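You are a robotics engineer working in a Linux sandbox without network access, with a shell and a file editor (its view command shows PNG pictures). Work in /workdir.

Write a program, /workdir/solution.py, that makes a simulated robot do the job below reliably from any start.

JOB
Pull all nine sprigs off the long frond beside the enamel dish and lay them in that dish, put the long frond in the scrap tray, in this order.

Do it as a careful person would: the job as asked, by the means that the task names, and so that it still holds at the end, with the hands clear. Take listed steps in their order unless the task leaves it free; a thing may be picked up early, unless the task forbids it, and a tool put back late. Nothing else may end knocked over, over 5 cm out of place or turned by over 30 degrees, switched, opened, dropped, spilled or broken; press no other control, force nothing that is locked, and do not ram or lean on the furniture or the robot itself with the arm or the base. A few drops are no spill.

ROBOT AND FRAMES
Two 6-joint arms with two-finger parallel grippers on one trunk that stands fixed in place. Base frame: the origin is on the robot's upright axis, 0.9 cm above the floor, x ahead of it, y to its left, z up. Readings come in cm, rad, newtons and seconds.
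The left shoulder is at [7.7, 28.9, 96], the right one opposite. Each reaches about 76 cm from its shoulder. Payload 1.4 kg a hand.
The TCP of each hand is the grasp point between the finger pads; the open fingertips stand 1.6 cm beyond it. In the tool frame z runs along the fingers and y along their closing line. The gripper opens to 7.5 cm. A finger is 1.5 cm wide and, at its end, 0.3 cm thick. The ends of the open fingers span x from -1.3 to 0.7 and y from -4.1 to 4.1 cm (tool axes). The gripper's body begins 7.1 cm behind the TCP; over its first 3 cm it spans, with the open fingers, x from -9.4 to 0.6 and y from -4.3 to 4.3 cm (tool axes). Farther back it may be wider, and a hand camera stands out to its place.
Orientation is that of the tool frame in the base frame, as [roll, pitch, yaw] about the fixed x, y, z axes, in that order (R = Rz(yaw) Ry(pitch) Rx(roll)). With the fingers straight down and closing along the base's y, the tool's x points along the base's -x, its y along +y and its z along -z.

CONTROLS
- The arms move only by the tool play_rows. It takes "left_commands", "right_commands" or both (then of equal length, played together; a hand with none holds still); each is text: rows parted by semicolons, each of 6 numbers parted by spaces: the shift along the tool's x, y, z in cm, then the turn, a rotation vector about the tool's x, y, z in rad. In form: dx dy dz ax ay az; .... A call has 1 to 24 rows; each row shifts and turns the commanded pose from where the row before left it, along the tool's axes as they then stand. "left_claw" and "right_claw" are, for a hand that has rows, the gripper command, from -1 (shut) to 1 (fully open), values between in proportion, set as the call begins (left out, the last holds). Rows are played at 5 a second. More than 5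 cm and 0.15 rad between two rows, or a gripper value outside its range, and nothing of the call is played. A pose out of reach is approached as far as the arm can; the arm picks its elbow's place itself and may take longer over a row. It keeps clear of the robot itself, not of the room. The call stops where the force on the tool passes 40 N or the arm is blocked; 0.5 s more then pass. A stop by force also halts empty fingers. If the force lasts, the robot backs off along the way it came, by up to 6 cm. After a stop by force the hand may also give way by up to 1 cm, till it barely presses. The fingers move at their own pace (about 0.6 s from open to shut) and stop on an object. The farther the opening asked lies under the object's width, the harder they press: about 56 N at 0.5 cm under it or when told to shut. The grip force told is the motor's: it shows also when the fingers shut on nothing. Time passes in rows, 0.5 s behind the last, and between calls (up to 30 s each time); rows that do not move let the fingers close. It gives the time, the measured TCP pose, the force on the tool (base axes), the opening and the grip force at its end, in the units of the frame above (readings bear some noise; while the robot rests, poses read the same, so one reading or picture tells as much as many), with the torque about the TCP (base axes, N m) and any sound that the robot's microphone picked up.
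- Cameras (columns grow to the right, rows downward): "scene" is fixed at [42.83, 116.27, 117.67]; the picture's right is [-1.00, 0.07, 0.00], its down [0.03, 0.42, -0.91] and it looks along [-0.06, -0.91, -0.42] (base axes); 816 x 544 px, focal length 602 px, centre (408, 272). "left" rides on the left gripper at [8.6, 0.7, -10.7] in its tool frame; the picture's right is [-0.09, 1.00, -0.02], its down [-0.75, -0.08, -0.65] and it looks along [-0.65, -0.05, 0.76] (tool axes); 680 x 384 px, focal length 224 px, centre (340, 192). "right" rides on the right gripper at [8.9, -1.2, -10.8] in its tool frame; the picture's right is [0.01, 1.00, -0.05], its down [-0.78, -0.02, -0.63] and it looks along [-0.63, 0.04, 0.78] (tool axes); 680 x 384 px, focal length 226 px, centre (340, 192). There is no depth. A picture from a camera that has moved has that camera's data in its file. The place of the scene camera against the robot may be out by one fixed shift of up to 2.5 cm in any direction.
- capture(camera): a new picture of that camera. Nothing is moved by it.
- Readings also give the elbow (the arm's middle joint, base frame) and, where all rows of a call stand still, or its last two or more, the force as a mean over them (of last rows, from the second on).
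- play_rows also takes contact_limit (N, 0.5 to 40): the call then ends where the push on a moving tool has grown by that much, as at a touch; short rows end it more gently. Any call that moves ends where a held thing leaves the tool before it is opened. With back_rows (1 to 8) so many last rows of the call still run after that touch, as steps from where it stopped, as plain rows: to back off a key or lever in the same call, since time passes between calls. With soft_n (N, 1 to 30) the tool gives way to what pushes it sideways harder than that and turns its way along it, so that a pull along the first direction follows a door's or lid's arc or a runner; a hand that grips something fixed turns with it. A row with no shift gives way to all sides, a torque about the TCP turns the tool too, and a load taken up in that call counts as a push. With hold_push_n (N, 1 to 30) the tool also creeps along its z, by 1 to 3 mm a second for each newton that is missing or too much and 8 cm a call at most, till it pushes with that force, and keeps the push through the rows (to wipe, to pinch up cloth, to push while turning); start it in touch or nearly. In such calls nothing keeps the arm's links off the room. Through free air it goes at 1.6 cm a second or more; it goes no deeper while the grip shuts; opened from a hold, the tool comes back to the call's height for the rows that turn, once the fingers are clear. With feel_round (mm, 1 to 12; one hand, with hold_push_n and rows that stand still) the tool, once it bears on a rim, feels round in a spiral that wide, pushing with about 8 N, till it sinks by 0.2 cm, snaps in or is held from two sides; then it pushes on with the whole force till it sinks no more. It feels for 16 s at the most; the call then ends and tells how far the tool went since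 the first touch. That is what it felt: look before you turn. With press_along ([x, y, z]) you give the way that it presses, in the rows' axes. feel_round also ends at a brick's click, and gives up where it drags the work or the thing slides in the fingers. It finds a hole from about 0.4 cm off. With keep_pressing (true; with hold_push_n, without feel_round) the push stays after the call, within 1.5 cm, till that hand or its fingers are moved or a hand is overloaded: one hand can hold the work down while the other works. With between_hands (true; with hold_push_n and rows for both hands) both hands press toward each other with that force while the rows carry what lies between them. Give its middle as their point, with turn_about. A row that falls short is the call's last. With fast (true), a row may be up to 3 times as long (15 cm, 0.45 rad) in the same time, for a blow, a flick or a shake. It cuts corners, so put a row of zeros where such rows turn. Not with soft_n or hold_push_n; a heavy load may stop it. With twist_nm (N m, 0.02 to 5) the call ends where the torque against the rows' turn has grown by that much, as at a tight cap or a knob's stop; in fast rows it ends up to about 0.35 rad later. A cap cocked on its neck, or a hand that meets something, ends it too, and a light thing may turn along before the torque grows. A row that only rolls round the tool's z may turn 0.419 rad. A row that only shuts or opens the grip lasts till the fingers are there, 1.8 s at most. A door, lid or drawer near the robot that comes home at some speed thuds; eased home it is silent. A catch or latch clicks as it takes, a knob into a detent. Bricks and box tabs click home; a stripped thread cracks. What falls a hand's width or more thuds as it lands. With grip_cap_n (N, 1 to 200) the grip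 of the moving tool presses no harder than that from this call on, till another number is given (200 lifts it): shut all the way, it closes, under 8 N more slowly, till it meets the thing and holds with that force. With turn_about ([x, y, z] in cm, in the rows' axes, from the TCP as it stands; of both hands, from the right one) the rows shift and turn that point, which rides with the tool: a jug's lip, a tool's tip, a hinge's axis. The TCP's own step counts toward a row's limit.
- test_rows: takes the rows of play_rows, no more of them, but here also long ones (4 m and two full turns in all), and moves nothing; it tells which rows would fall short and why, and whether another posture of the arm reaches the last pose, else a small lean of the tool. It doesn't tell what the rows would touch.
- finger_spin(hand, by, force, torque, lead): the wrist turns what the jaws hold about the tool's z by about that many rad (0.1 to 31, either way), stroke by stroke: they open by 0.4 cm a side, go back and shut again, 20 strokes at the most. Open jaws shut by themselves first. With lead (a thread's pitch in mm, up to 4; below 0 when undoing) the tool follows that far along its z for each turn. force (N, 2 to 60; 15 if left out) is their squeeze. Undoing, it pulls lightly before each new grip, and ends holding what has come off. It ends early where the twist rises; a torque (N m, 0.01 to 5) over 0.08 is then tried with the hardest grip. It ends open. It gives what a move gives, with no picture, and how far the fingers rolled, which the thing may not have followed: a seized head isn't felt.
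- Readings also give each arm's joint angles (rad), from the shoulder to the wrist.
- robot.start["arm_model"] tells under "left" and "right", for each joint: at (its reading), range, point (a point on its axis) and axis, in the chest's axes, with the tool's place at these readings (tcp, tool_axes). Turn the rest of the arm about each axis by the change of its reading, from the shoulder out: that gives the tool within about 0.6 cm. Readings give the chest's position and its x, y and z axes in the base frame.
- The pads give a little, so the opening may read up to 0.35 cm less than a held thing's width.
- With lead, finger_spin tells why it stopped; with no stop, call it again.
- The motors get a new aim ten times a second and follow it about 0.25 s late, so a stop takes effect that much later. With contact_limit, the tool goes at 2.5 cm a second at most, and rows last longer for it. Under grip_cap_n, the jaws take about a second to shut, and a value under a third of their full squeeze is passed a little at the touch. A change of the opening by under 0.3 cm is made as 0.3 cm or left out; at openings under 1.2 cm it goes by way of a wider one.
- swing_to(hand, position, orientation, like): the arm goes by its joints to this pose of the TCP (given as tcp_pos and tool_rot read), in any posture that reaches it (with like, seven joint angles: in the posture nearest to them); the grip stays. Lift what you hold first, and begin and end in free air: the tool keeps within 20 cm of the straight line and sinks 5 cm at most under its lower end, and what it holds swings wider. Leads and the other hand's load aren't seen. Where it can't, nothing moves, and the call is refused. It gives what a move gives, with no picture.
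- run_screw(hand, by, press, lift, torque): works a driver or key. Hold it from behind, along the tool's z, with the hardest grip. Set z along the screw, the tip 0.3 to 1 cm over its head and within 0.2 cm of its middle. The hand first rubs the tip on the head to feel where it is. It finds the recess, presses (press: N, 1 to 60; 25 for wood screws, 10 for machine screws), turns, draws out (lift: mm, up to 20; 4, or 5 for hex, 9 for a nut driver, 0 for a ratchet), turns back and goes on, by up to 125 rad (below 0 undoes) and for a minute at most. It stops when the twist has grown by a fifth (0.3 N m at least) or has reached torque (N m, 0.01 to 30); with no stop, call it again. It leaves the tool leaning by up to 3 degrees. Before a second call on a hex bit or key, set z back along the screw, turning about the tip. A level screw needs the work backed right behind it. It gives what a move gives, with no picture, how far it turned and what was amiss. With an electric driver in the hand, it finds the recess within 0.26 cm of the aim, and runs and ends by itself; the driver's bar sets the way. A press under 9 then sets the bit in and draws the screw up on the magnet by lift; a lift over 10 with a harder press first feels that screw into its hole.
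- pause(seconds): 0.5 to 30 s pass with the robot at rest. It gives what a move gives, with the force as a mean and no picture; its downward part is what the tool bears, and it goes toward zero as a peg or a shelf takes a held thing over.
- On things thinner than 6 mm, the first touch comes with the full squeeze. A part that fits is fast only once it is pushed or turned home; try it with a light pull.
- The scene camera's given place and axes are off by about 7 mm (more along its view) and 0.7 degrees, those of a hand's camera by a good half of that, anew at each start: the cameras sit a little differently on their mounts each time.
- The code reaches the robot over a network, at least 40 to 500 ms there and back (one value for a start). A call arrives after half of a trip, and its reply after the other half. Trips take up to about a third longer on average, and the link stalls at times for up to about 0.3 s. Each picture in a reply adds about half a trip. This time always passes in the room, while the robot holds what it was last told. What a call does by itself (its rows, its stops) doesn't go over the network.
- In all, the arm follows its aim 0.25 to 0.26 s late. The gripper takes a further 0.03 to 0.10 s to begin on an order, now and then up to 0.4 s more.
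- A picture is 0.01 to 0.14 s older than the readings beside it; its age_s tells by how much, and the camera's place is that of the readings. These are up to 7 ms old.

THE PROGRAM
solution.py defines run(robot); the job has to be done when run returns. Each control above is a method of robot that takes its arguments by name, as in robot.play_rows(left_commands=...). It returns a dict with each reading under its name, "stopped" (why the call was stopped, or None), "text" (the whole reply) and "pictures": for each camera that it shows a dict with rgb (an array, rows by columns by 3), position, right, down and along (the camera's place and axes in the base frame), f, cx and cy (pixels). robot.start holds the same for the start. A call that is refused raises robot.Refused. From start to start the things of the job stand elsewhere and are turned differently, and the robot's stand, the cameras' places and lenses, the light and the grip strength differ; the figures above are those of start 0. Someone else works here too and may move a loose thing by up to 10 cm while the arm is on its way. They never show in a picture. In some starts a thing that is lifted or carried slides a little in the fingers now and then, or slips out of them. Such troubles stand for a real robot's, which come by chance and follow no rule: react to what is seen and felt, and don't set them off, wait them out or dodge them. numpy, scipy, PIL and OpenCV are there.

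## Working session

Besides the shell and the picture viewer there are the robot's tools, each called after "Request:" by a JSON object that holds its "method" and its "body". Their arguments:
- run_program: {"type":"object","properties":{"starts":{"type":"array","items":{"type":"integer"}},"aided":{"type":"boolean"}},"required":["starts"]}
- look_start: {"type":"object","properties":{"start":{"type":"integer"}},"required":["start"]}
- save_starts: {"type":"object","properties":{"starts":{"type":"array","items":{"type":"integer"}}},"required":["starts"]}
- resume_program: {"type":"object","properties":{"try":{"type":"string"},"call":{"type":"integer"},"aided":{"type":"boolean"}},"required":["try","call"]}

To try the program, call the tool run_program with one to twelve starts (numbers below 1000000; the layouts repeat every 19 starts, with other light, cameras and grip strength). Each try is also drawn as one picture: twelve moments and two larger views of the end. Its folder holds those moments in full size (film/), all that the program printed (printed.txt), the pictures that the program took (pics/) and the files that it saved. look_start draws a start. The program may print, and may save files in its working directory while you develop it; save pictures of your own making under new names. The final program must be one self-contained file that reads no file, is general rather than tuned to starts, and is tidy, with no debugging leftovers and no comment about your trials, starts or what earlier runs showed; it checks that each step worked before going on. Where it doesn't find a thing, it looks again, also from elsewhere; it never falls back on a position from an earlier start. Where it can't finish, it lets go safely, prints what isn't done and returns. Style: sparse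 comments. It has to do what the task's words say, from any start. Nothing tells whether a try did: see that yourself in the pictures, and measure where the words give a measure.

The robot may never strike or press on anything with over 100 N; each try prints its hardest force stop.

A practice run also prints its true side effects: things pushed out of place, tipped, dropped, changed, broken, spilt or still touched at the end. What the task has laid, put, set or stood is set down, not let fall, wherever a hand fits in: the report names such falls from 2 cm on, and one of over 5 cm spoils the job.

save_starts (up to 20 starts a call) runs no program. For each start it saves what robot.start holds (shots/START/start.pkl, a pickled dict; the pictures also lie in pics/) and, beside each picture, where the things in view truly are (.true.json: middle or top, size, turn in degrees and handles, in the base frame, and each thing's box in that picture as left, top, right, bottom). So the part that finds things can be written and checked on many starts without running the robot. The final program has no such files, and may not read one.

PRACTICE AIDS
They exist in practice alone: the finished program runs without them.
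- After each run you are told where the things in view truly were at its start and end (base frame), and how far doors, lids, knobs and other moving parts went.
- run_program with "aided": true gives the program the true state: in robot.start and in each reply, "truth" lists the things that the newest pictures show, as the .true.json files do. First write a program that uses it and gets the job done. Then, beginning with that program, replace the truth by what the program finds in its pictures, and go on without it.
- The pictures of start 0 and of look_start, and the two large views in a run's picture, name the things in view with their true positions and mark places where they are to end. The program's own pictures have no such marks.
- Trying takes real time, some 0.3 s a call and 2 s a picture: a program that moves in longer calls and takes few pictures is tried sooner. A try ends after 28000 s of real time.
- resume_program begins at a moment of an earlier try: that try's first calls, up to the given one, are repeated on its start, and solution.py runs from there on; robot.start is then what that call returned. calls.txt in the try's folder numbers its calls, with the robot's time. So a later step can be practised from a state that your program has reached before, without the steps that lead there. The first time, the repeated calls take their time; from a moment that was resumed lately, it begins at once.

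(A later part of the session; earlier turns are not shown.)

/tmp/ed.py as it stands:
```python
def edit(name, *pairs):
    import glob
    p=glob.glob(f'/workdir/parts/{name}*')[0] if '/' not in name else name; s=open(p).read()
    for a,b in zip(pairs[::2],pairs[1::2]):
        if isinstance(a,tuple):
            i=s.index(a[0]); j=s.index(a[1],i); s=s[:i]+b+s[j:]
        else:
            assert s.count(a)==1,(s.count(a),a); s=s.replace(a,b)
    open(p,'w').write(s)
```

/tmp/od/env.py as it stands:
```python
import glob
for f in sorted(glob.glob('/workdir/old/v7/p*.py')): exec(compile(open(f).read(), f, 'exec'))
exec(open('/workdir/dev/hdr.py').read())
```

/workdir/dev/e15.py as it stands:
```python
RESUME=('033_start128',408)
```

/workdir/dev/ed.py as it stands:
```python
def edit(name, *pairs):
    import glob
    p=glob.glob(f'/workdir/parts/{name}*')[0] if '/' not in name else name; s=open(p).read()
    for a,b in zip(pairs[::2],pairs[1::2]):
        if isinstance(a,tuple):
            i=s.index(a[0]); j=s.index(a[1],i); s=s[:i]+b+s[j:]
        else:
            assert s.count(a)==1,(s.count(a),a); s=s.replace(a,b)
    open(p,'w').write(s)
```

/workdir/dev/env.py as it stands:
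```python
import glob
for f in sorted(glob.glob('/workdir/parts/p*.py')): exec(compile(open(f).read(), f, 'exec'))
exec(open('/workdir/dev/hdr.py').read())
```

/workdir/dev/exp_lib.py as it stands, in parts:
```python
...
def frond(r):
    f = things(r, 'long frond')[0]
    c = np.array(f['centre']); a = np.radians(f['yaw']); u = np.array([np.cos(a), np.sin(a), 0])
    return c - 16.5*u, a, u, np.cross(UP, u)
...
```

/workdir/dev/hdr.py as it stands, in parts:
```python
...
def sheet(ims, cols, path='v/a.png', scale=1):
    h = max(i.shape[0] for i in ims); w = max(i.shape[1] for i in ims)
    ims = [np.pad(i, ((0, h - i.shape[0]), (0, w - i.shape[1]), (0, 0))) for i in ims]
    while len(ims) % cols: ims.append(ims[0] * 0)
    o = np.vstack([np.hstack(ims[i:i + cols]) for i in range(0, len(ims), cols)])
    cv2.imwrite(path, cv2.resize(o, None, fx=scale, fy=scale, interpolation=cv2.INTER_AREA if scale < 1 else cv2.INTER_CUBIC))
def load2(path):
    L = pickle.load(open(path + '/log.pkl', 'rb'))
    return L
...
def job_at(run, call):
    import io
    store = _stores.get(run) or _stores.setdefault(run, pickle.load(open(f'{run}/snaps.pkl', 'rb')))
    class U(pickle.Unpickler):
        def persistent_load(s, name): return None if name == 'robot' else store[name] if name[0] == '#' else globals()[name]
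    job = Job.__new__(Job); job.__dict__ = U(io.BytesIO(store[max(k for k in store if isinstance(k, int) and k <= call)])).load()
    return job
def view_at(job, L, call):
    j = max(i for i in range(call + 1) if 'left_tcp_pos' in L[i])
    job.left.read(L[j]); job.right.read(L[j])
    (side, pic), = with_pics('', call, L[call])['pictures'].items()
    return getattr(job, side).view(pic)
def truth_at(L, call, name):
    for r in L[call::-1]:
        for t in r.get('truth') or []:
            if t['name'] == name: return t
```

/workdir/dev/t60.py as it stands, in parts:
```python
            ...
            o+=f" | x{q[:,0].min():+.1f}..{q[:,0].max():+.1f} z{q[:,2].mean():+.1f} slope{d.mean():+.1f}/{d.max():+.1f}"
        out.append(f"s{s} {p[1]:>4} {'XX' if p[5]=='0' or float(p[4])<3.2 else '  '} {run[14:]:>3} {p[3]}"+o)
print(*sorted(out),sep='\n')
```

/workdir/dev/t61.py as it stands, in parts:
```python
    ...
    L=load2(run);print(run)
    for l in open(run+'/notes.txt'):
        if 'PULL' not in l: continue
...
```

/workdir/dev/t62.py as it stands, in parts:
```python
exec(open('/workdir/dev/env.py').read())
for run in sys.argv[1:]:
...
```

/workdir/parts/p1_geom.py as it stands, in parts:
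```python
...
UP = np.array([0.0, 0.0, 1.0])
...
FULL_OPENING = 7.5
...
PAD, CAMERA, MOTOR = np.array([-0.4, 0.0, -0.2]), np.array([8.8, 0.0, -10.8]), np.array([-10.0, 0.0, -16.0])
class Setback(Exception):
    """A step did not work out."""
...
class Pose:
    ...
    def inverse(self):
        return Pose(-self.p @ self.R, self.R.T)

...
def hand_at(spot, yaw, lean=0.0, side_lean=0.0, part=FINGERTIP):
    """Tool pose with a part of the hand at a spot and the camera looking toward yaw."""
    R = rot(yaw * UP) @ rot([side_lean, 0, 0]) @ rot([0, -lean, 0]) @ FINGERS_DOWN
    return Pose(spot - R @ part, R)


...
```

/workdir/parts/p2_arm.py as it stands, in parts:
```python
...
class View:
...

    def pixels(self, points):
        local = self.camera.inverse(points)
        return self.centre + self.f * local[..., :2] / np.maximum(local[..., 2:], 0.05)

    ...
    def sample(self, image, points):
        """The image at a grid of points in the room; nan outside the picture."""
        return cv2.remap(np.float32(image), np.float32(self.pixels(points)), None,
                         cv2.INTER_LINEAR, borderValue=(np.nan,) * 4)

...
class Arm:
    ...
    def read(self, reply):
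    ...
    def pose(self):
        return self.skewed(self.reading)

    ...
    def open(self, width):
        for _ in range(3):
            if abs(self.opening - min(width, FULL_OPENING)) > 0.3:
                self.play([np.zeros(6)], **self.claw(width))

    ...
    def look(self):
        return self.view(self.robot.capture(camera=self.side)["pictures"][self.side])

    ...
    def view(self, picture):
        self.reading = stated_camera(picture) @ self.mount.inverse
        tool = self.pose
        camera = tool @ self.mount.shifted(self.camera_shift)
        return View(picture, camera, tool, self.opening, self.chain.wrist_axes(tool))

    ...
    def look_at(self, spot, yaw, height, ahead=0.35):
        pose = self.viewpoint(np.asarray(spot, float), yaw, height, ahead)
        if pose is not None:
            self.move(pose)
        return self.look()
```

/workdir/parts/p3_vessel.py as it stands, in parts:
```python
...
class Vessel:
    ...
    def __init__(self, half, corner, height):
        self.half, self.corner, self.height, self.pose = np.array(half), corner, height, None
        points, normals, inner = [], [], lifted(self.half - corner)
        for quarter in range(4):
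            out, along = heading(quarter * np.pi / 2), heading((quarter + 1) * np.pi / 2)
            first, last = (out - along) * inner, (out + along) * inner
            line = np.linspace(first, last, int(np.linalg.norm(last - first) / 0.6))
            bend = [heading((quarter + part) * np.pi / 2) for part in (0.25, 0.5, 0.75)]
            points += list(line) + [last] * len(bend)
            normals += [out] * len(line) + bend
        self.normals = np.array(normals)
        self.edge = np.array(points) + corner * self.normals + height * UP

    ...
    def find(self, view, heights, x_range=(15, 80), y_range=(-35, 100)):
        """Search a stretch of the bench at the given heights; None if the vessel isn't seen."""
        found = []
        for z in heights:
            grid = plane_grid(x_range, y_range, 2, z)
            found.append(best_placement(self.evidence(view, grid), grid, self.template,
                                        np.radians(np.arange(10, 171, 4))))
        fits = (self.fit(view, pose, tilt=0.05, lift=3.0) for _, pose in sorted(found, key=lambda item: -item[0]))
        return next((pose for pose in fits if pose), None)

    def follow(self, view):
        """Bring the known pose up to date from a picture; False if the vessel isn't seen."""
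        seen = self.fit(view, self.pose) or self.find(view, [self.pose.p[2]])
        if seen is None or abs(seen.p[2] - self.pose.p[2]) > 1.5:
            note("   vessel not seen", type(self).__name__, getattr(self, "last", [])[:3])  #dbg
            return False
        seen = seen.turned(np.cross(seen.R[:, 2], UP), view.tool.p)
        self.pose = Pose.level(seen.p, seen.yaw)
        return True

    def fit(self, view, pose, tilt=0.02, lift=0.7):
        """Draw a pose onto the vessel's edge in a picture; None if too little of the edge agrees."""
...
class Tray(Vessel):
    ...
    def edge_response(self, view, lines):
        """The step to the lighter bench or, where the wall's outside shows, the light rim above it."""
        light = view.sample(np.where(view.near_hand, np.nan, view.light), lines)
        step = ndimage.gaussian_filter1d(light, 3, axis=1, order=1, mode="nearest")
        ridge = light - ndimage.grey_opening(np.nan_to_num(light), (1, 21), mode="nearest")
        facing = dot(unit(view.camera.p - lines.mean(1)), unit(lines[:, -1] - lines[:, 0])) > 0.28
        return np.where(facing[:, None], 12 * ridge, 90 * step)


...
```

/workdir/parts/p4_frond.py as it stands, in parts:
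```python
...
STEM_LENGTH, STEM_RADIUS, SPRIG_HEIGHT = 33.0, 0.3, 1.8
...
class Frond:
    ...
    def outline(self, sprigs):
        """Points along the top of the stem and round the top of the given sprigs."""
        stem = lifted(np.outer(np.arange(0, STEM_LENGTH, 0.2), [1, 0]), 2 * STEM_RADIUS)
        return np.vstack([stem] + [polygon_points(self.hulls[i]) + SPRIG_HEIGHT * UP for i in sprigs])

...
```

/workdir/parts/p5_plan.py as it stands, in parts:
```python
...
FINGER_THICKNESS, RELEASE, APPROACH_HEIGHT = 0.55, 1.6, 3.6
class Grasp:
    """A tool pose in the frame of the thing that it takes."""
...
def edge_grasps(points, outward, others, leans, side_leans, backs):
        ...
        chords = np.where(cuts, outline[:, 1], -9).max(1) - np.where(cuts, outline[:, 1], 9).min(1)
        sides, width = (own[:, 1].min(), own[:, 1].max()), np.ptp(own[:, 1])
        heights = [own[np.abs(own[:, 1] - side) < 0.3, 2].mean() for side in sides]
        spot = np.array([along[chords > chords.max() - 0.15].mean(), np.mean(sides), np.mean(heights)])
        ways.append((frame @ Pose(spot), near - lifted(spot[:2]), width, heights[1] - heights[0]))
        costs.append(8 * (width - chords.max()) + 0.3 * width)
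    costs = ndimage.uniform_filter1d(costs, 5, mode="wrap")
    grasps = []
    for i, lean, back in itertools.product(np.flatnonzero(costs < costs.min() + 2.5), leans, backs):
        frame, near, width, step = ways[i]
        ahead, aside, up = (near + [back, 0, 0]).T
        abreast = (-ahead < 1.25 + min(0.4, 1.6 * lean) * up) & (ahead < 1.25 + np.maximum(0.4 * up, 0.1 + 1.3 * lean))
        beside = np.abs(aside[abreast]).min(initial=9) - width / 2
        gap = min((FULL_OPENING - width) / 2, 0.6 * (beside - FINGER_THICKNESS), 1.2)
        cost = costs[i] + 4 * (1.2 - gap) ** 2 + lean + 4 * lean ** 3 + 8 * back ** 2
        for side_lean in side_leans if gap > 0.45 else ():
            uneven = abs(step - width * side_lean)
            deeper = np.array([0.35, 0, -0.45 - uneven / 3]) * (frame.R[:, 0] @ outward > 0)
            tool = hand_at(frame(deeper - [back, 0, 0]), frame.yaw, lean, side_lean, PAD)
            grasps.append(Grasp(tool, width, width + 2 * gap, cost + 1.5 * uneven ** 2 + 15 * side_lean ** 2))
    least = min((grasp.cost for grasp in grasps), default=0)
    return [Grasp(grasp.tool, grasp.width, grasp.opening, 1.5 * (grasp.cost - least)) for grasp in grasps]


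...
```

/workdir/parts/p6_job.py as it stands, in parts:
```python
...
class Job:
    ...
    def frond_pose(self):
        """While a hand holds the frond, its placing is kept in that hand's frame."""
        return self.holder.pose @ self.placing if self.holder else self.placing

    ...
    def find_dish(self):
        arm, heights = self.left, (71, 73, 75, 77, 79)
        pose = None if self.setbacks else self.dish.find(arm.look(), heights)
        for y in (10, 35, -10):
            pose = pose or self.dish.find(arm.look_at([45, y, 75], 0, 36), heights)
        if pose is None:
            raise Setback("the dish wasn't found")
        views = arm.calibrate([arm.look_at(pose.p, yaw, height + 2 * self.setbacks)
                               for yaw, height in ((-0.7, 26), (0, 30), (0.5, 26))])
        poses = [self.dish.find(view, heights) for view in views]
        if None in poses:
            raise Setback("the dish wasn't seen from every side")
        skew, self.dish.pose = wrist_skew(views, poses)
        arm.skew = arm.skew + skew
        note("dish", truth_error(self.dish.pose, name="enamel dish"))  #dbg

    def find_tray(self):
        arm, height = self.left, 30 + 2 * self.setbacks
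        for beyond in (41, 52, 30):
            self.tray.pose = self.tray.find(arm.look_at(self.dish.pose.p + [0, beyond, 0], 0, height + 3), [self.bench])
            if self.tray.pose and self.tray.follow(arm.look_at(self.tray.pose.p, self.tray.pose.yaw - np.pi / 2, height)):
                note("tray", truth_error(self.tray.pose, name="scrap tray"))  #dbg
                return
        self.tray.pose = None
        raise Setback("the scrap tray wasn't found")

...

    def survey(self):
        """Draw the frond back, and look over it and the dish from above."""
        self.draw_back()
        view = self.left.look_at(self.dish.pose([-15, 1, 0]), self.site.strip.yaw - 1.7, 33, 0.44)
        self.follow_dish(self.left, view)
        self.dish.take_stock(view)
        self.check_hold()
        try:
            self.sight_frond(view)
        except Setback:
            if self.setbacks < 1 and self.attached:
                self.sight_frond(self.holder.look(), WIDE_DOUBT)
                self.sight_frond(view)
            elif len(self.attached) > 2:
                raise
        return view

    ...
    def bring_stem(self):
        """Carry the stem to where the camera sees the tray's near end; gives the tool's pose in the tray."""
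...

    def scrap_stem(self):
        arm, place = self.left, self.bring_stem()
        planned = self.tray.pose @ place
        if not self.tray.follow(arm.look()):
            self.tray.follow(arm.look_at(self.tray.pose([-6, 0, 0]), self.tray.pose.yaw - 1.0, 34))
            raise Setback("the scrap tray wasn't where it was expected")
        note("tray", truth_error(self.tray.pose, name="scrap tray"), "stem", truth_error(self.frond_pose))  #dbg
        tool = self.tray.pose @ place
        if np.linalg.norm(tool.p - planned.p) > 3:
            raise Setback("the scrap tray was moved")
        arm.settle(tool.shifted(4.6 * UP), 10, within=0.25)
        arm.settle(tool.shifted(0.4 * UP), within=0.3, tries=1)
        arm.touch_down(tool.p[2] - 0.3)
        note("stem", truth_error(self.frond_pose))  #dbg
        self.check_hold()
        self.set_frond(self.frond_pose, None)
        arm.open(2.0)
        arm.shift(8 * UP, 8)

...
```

View /workdir/v/a.png

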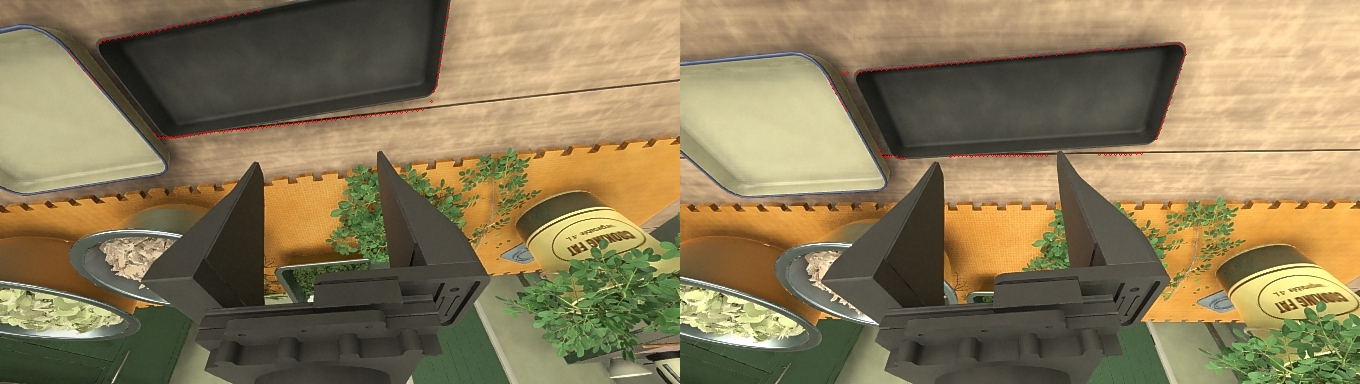

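```bash
cd /workdir && python3 - <<'E'
exec(open('/workdir/dev/ed.py').read())
edit('p5',('''    for i, lean, back in itertools.product(np.flatnonzero''','''    least = min((grasp.cost'''),
'''    for i, lean, side_lean, back in itertools.product(np.flatnonzero(costs < costs.min() + 2.5), leans, side_leans, backs):
        frame, near, width, step = ways[i]
        ahead, aside, up = (near + [back, 0, 0]).T
        front = 1.25 + np.maximum(0.4 * up, 0.1 + 1.3 * lean) + 0.6 * np.maximum(-aside * side_lean, 0)
        abreast = (-ahead < 1.25 + min(0.4, 1.6 * lean) * up) & (ahead < front)
        beside = np.abs(aside[abreast]).min(initial=9) - width / 2
        gap = min((FULL_OPENING - width) / 2, 0.6 * (beside - FINGER_THICKNESS), 1.2)
        if gap > 0.45:
            uneven = abs(step - width * side_lean)
            deeper = np.array([0.35, 0, -0.45 - uneven / 3]) * (frame.R[:, 0] @ outward > 0)
            tool = hand_at(frame(deeper - [back, 0, 0]), frame.yaw, lean, side_lean, PAD)
            awkward = lean + 4 * lean ** 3 + 15 * side_lean ** 2 + 8 * back ** 2 + 1.5 * uneven ** 2
            grasps.append(Grasp(tool, width, width + 2 * gap, costs[i] + 4 * (1.2 - gap) ** 2 + awkward))
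''')
edit('p3','''        step = ndimage.gaussian_filter1d(light, 3, axis=1, order=1, mode="nearest")
''','''        lightest_yet = np.maximum(np.fmax.accumulate(light, axis=1), light)
        step = ndimage.gaussian_filter1d(lightest_yet, 3, axis=1, order=1, mode="nearest")
''',"The step to the lighter bench or,","The first step to the lighter bench or,",
'''        fits = (self.fit(view, pose, tilt=0.05, lift=3.0) for _, pose in sorted(found, key=lambda item: -item[0]))
''','''        doubt = (0.05, 3.0) if len(heights) > 1 else (0.025, 1.0)
        fits = (self.fit(view, pose, *doubt) for _, pose in sorted(found, key=lambda item: -item[0]))
''',
'''        seen = self.fit(view, self.pose) or self.find(view, [self.pose.p[2]])
        if seen is None or abs(seen.p[2] - self.pose.p[2]) > 1.5:
''','''        seen = self.fit(view, self.pose) or self.find(view, [self.bench])
        if seen is None or abs(seen.p[2] - self.bench) > 2:
''',
"self.half, self.corner, self.height, self.pose = np.array(half), corner, height, None",
"self.half, self.corner, self.height = np.array(half), corner, height\n        self.pose = self.bench = None")
edit('p6','''        arm.skew = arm.skew + skew
''','''        arm.skew = arm.skew + skew
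        self.dish.bench = self.tray.bench = self.bench
''')
E
cat > dev/t63.py <<'E'
# re-run tray sightings with the current code
exec(open(sys.argv[1]).read()) if 0 else None
E
cat > dev/t63.py <<'E'
import sys,re
exec(open(sys.argv[1]).read())
for run in sys.argv[2:]:
    L=load2(run);N=open(run+'/notes.txt').read();o=f'{run[14:]:>3}'
    steps=[(int(a),b) for a,b in re.findall(r'\[(\d+) \d+s\] == (\w+)',N)]+[(len(L)-1,'')]
    err=lambda c,T:(lambda t:(T.pose.p-np.array(t.get('top',np.array(t.get('centre',[0,0,0]))-[0,0,1.35]))+[0,0,.4]).round(1))(truth_at(L,c,'scrap tray'))
    try:
      for name in('find_tray','scrap_stem'):
        k=next((i for i,s in enumerate(steps) if s[1]==name),None)
        if k is None: continue
        caps=[i for i in range(steps[k][0]+1,steps[k+1][0]+1) if L[i]['call'][0]=='capture']
        job=job_at(run,steps[k][0]);T=job.tray;T.bench=job.bench
        if name=='find_tray':
            T.pose=T.find(view_at(job,L,caps[0]),[job.bench]);o+=f" find {T.pose and err(caps[0],T)} {T.last[0]}/{T.last[1]}"
            if T.pose: ok=T.follow(view_at(job,L,caps[-1]));o+=f" fol {'' if ok else 'FAIL'}{err(caps[-1],T)} {T.last[0]}/{T.last[1]}"
            P=T.pose
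        elif P: T.pose=P;ok=T.follow(view_at(job,L,caps[0]));o+=f" end {'' if ok else 'FAIL'}{err(caps[0],T)} {T.last[0]}/{T.last[1]}"
    except FileNotFoundError: continue
    print(re.sub(' +',' ',o))
E
python3 dev/t63.py dev/env.py runs/044* runs/038* runs/033* runs/031*
```

```text
134 find [ 0.3 -0.6 -0.4] 149/154 fol [ 0.3 -0.7 -0.2] 135/139 end [-0.5 0.3 -0.6] 46/50
140 find [0. 1.1 0.3] 154/154 fol [-0. 0.6 0.3] 137/137 end [-0.1 0.8 0.4] 47/53
141 find [ 0.1 0.5 -0. ] 153/154 fol [ 0.4 0. -0.1] 134/135
142 find [-0. -0.1 -0.4] 134/134 fol [ 0.2 -0.3 -0.2] 135/136 end [ 0.5 0.2 -0.5] 50/52
143 find [-0.2 0.4 -0.3] 113/120 fol [ 0.1 -0.1 -0.3] 126/132 end [ 0.3 0.3 -0.2] 41/45
149 find [-0.2 0.9 -0.1] 125/127 fol [-0. 0.1 -0. ] 130/131 end [ 0.4 0.3 -0.3] 46/50
134 find [ 0.1 -0.5 -0.4] 151/154 fol [ 0.3 -0.6 -0.1] 133/138
136 find [-0.4 1. -0.1] 136/138 fol [-0.3 0.6 -0.2] 133/135 end [-0.2 1. -0.6] 54/59
138 find [ 0.1 0.9 -0. ] 121/125 fol [0.1 0.8 0. ] 125/130 end [-0.1 0.7 0.2] 44/49
144 find [ 0.1 0.8 -0.1] 130/137 fol [ 0.2 0.7 -0.1] 139/143 end [-0.2 0.6 0.1] 50/53
145 find [ 0.2 0.8 -0.3] 118/121 fol [-0.1 0.4 -0.3] 129/134 end [-0.2 0.5 -0. ] 49/52
146 find [ 0.3 1.2 -0. ] 141/145 fol [ 0. 0.6 -0.1] 136/139 end [-0.2 2.1 -1.5] 52/58
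116 find [-0.3 1. -0.2] 106/108 fol [ 0. 0.6 -0.2] 120/120 end [-0.1 0.6 0.4] 33/38
118 find [ 0. 0.6 -0.1] 126/130 fol [ 0.1 0.1 -0. ] 133/137
125 find [ 0.7 0.9 -0.5] 134/137 fol [ 0.8 0.8 -0.4] 138/142
   vessel not seen Tray (np.int64(49), np.int64(55), np.float64(0.19))
128 find [-0. 0.4 -0.1] 120/135 fol [ 0.3 -0.1 -0. ] 130/133 end FAIL[ 0.3 -0.1 -0. ] 49/55
129 find [ 0. 1.2 -0.3] 153/153 fol [ 0.3 0.2 -0.3] 137/137 end [ 0.4 0.1 -0.2] 39/49
132 find None 110/153
101 find [-0.3 1.8 0.1] 107/108 fol [-0.2 1.1 -0.1] 125/126 end [-0.2 1.3 0.4] 49/52
109 find [ 0.2 -0.1 -0.1] 119/141 fol [ 0.3 -0.4 -0. ] 129/135
110 find [-0.2 1.2 -0.2] 127/127 fol [ 0.2 0.2 -0.2] 133/133
112 find [ 0.2 0.4 -0.2] 130/134 fol [-0.2 0. -0.2] 133/133 end [-0.3 0.3 -0.1] 46/50
114 find [-0.3 1. 0.2] 110/136 fol [-0.2 1. 0.2] 124/131 end [-0.5 0.9 0.1] 48/51
 99 find [ 0.1 0.5 -0.2] 121/126 fol [ 0.2 0.1 -0.2] 126/132 end [0.3 0.2 0.1] 45/50
```

```bash
cd /workdir && cat > /tmp/c.py <<'E'
import re
exec(open('/workdir/dev/env.py').read())
ims=[]
for run,name in (('033_start132','find_tray'),('031_start114','find_tray'),('033_start128','scrap_stem'),('038_start146','scrap_stem')):
    run='runs/'+run;L=load2(run);N=open(run+'/notes.txt').read()
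    c0=int(re.search(r'\[(\d+) \d+s\] == '+name,N)[1]);c=next(i for i in range(c0+1,len(L)) if L[i]['call'][0]=='capture')
    job=job_at(run,c0);T=job.tray;T.bench=job.bench;v=view_at(job,L,c)
    p=T.find(v,[job.bench]) if name=='find_tray' else T.fit(v,T.pose);print(p and (p.p-T.pose.p if T.pose else p.p,p.R[2]),T.last[:3])
    im=v.rgb[...,::-1].copy()
    for q in T.last[3]: cv2.circle(im,tuple(np.int32(q.round())),1,(0,0,255))
    ims.append(im)
sheet(ims,2)
E
python3 /tmp/c.py
```

```text
None (np.int64(110), np.int64(153), np.float64(0.4))
(array([49.1 , 57.28, 74.26]), array([-0.  , -0.01,  1.  ])) (np.int64(110), np.int64(136), np.float64(0.16))
None (np.int64(36), np.int64(54), np.float64(0.14))
(array([-0.61,  1.67, -0.92]), array([0.02, 0.03, 1.  ])) (np.int64(52), np.int64(58), np.float64(0.27))
```

View /workdir/v/a.png

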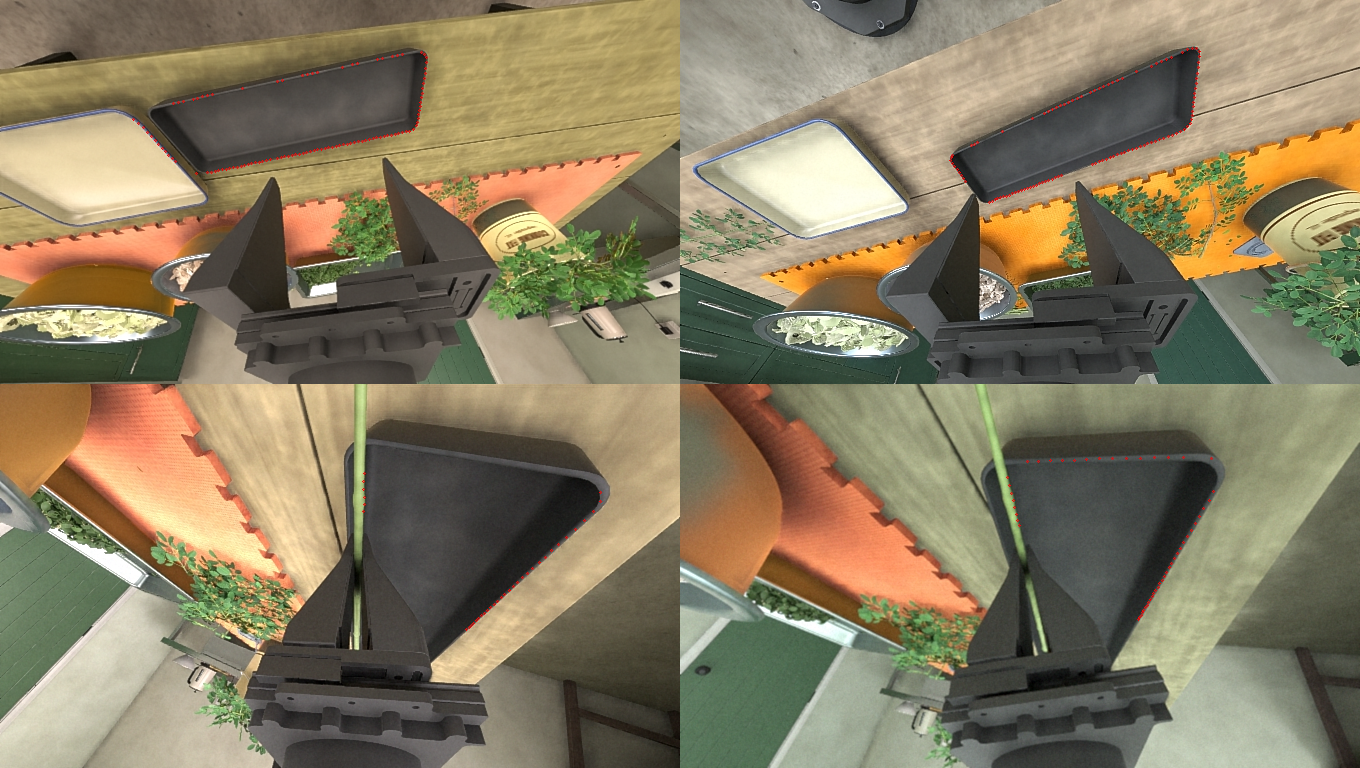

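```bash
cd /workdir && python3 - <<'E'
exec(open('/workdir/dev/ed.py').read())
edit('p3',"light = view.sample(np.where(view.near_hand, np.nan, view.light), lines)","light = view.sample(np.where(view.near_hand, np.nan, np.minimum(view.light, 0.9)), lines)")
edit('p2','''    def pixels(self, points):''','''    def count_as_hand(self, points, radius):
        for (column, row), depth in zip(self.pixels(points), self.camera.inverse(points)[:, 2]):
            if depth > 2:
                cv2.circle(self.near_hand, (int(column), int(row)), int(self.f * radius / depth), 1, cv2.FILLED)

    def pixels(self, points):''')
edit('p6','''        if not self.tray.follow(arm.look()):
            self.tray.follow(arm.look_at(self.tray.pose([-6, 0, 0]), self.tray.pose.yaw - 1.0, 34))
            raise Setback("the scrap tray wasn't where it was expected")
''','''        if not self.follow_tray(arm.look()):
            spot = self.tray.pose([4 * self.setbacks - 6, 0, 0])
            if not self.follow_tray(arm.look_at(spot, self.tray.pose.yaw - 1.0, 34)):
                raise Setback("the scrap tray wasn't found")
            self.bring_stem()
''','''    def survey(self):''','''    def follow_tray(self, view):
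        view.count_as_hand(self.frond_pose(self.frond.outline([]) - STEM_RADIUS * UP), 0.7)
        return self.tray.follow(view)

    def survey(self):''')
edit('dev/t63.py',"ok=T.follow(view_at(job,L,caps[0]));o+=f\" end","ok=job.follow_tray(view_at(job,L,caps[0]));o+=f\" end")
E
python3 dev/t63.py dev/env.py runs/044* runs/038* runs/033* runs/031*
```

```text
134 find [ 0.3 -0.6 -0.4] 149/154 fol [ 0.3 -0.7 -0.2] 135/139 end [-0.5 0.3 -0.6] 44/47
140 find [0. 1.1 0.3] 154/154 fol [-0. 0.6 0.3] 137/137 end [-0.1 0.9 0.4] 43/49
141 find [ 0.1 0.5 -0. ] 153/154 fol [ 0.4 0. -0.1] 134/135
142 find [-0. -0.1 -0.4] 134/134 fol [ 0.2 -0.3 -0.2] 135/136 end [ 0.5 0.2 -0.5] 47/48
143 find [-0.2 0.4 -0.3] 113/120 fol [ 0.1 -0.1 -0.3] 126/132 end [ 0.3 0.3 -0.2] 39/40
149 find [-0.2 0.9 -0.1] 125/127 fol [-0. 0.1 -0. ] 130/131 end [ 0.4 0.3 -0.3] 44/47
134 find [ 0.1 -0.5 -0.4] 151/154 fol [ 0.3 -0.6 -0.1] 133/138
136 find [-0.4 1. -0.1] 136/138 fol [-0.3 0.6 -0.2] 133/135 end [-0. 0.7 -0.2] 42/45
138 find [ 0.1 0.9 -0. ] 121/125 fol [0.1 0.8 0. ] 125/130 end [-0.1 0.7 0.2] 42/46
144 find [ 0.1 0.8 -0.1] 130/137 fol [ 0.2 0.7 -0.1] 139/143 end [-0.2 0.6 0.1] 48/50
145 find [ 0.2 0.8 -0.3] 118/121 fol [-0.1 0.4 -0.3] 129/134 end [-0.2 0.5 -0. ] 47/49
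146 find [ 0.3 1.2 -0. ] 141/145 fol [ 0. 0.6 -0.1] 136/139 end [0.3 1.1 0. ] 38/41
116 find [-0.3 1. -0.2] 106/108 fol [ 0. 0.6 -0.2] 120/120 end [-0.1 0.6 0.4] 31/35
118 find [ 0. 0.6 -0.1] 126/130 fol [ 0.1 0.1 -0. ] 133/137
125 find [ 0.7 0.9 -0.5] 134/137 fol [ 0.8 0.8 -0.4] 138/142
128 find [-0. 0.4 -0.1] 120/135 fol [ 0.3 -0.1 -0. ] 130/133 end [ 1.1 -0.6 1.2] 36/45
   vessel not seen Tray (np.int64(37), np.int64(45), np.float64(0.21))
129 find [ 0. 1.2 -0.3] 153/153 fol [ 0.3 0.2 -0.3] 137/137 end FAIL[ 0.3 0.2 -0.3] 37/45
132 find None 110/153
101 find [-0.3 1.8 0.1] 107/108 fol [-0.2 1.1 -0.1] 125/126 end [-0.2 1.3 0.4] 47/49
109 find [ 0.2 -0.1 -0.1] 119/141 fol [ 0.3 -0.4 -0. ] 129/135
110 find [-0.2 1.2 -0.2] 127/127 fol [ 0.2 0.2 -0.2] 133/133
112 find [ 0.2 0.4 -0.2] 131/134 fol [-0.2 0. -0.2] 133/133 end [-0.3 0.3 -0.1] 44/47
114 find [-0.3 1. 0.2] 110/136 fol [-0.2 1. 0.2] 124/131 end [-0.5 0.9 0.1] 46/48
 99 find [ 0.1 0.5 -0.2] 121/126 fol [ 0.2 0.1 -0.2] 126/132 end [0.3 0.2 0.1] 43/47
```

```bash
cd /workdir; ls; ls dev | tr '\n' ' '; wc -l parts/*; ls runs | tail -15
```

```text
dev
old
parts
pics
runs
shots
solution.py
start0
v
base.py bowls.pkl build.py dense.py e1.py e10.py e11.py e12.py e13.py e14.py e15.py e16.py e17.py e18.py e19.py e2.py e3.py e4.py e5.py e6.py e7.py e8.py e9.py ed.py env.py ev.py exp_lib.py g.sh hdr.py lag.py m.sh mock.py mont.py n.sh reach.py rect.py see.py sfm.py snap.py t1.py t10.py t11.py t12.py t13.py t14.py t15.py t16.py t17.py t18.py t19.py t2.py t20.py t21.py t22.py t23.py t24.py t25.py t26.py t27.py t28.py t29.py t3.py t30.py t31.py t32.py t33.py t34.py t35.py t36.py t37.py t38.py t39.py t4.py t40.py t41.py t42.py t43.py t44.py t45.py t46.py t47.py t48.py t49.py t5.py t50.py t51.py t52.py t53.py t54.py t55.py t56.py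 t57.py t58.py t59.py t6.py t60.py t61.py t62.py t63.py t7.py t8.py t9.py top.py wrap.py   236 parts/p1_geom.py
  250 parts/p2_arm.py
  211 parts/p3_vessel.py
  315 parts/p4_frond.py
  250 parts/p5_plan.py
  590 parts/p6_job.py
 1852 total
038_start144
038_start145
038_start146
039_start138
040_start138
041_start138
042_start138
043_start138
044_start134
044_start140
044_start141
044_start142
044_start143
044_start149
045_start138
```

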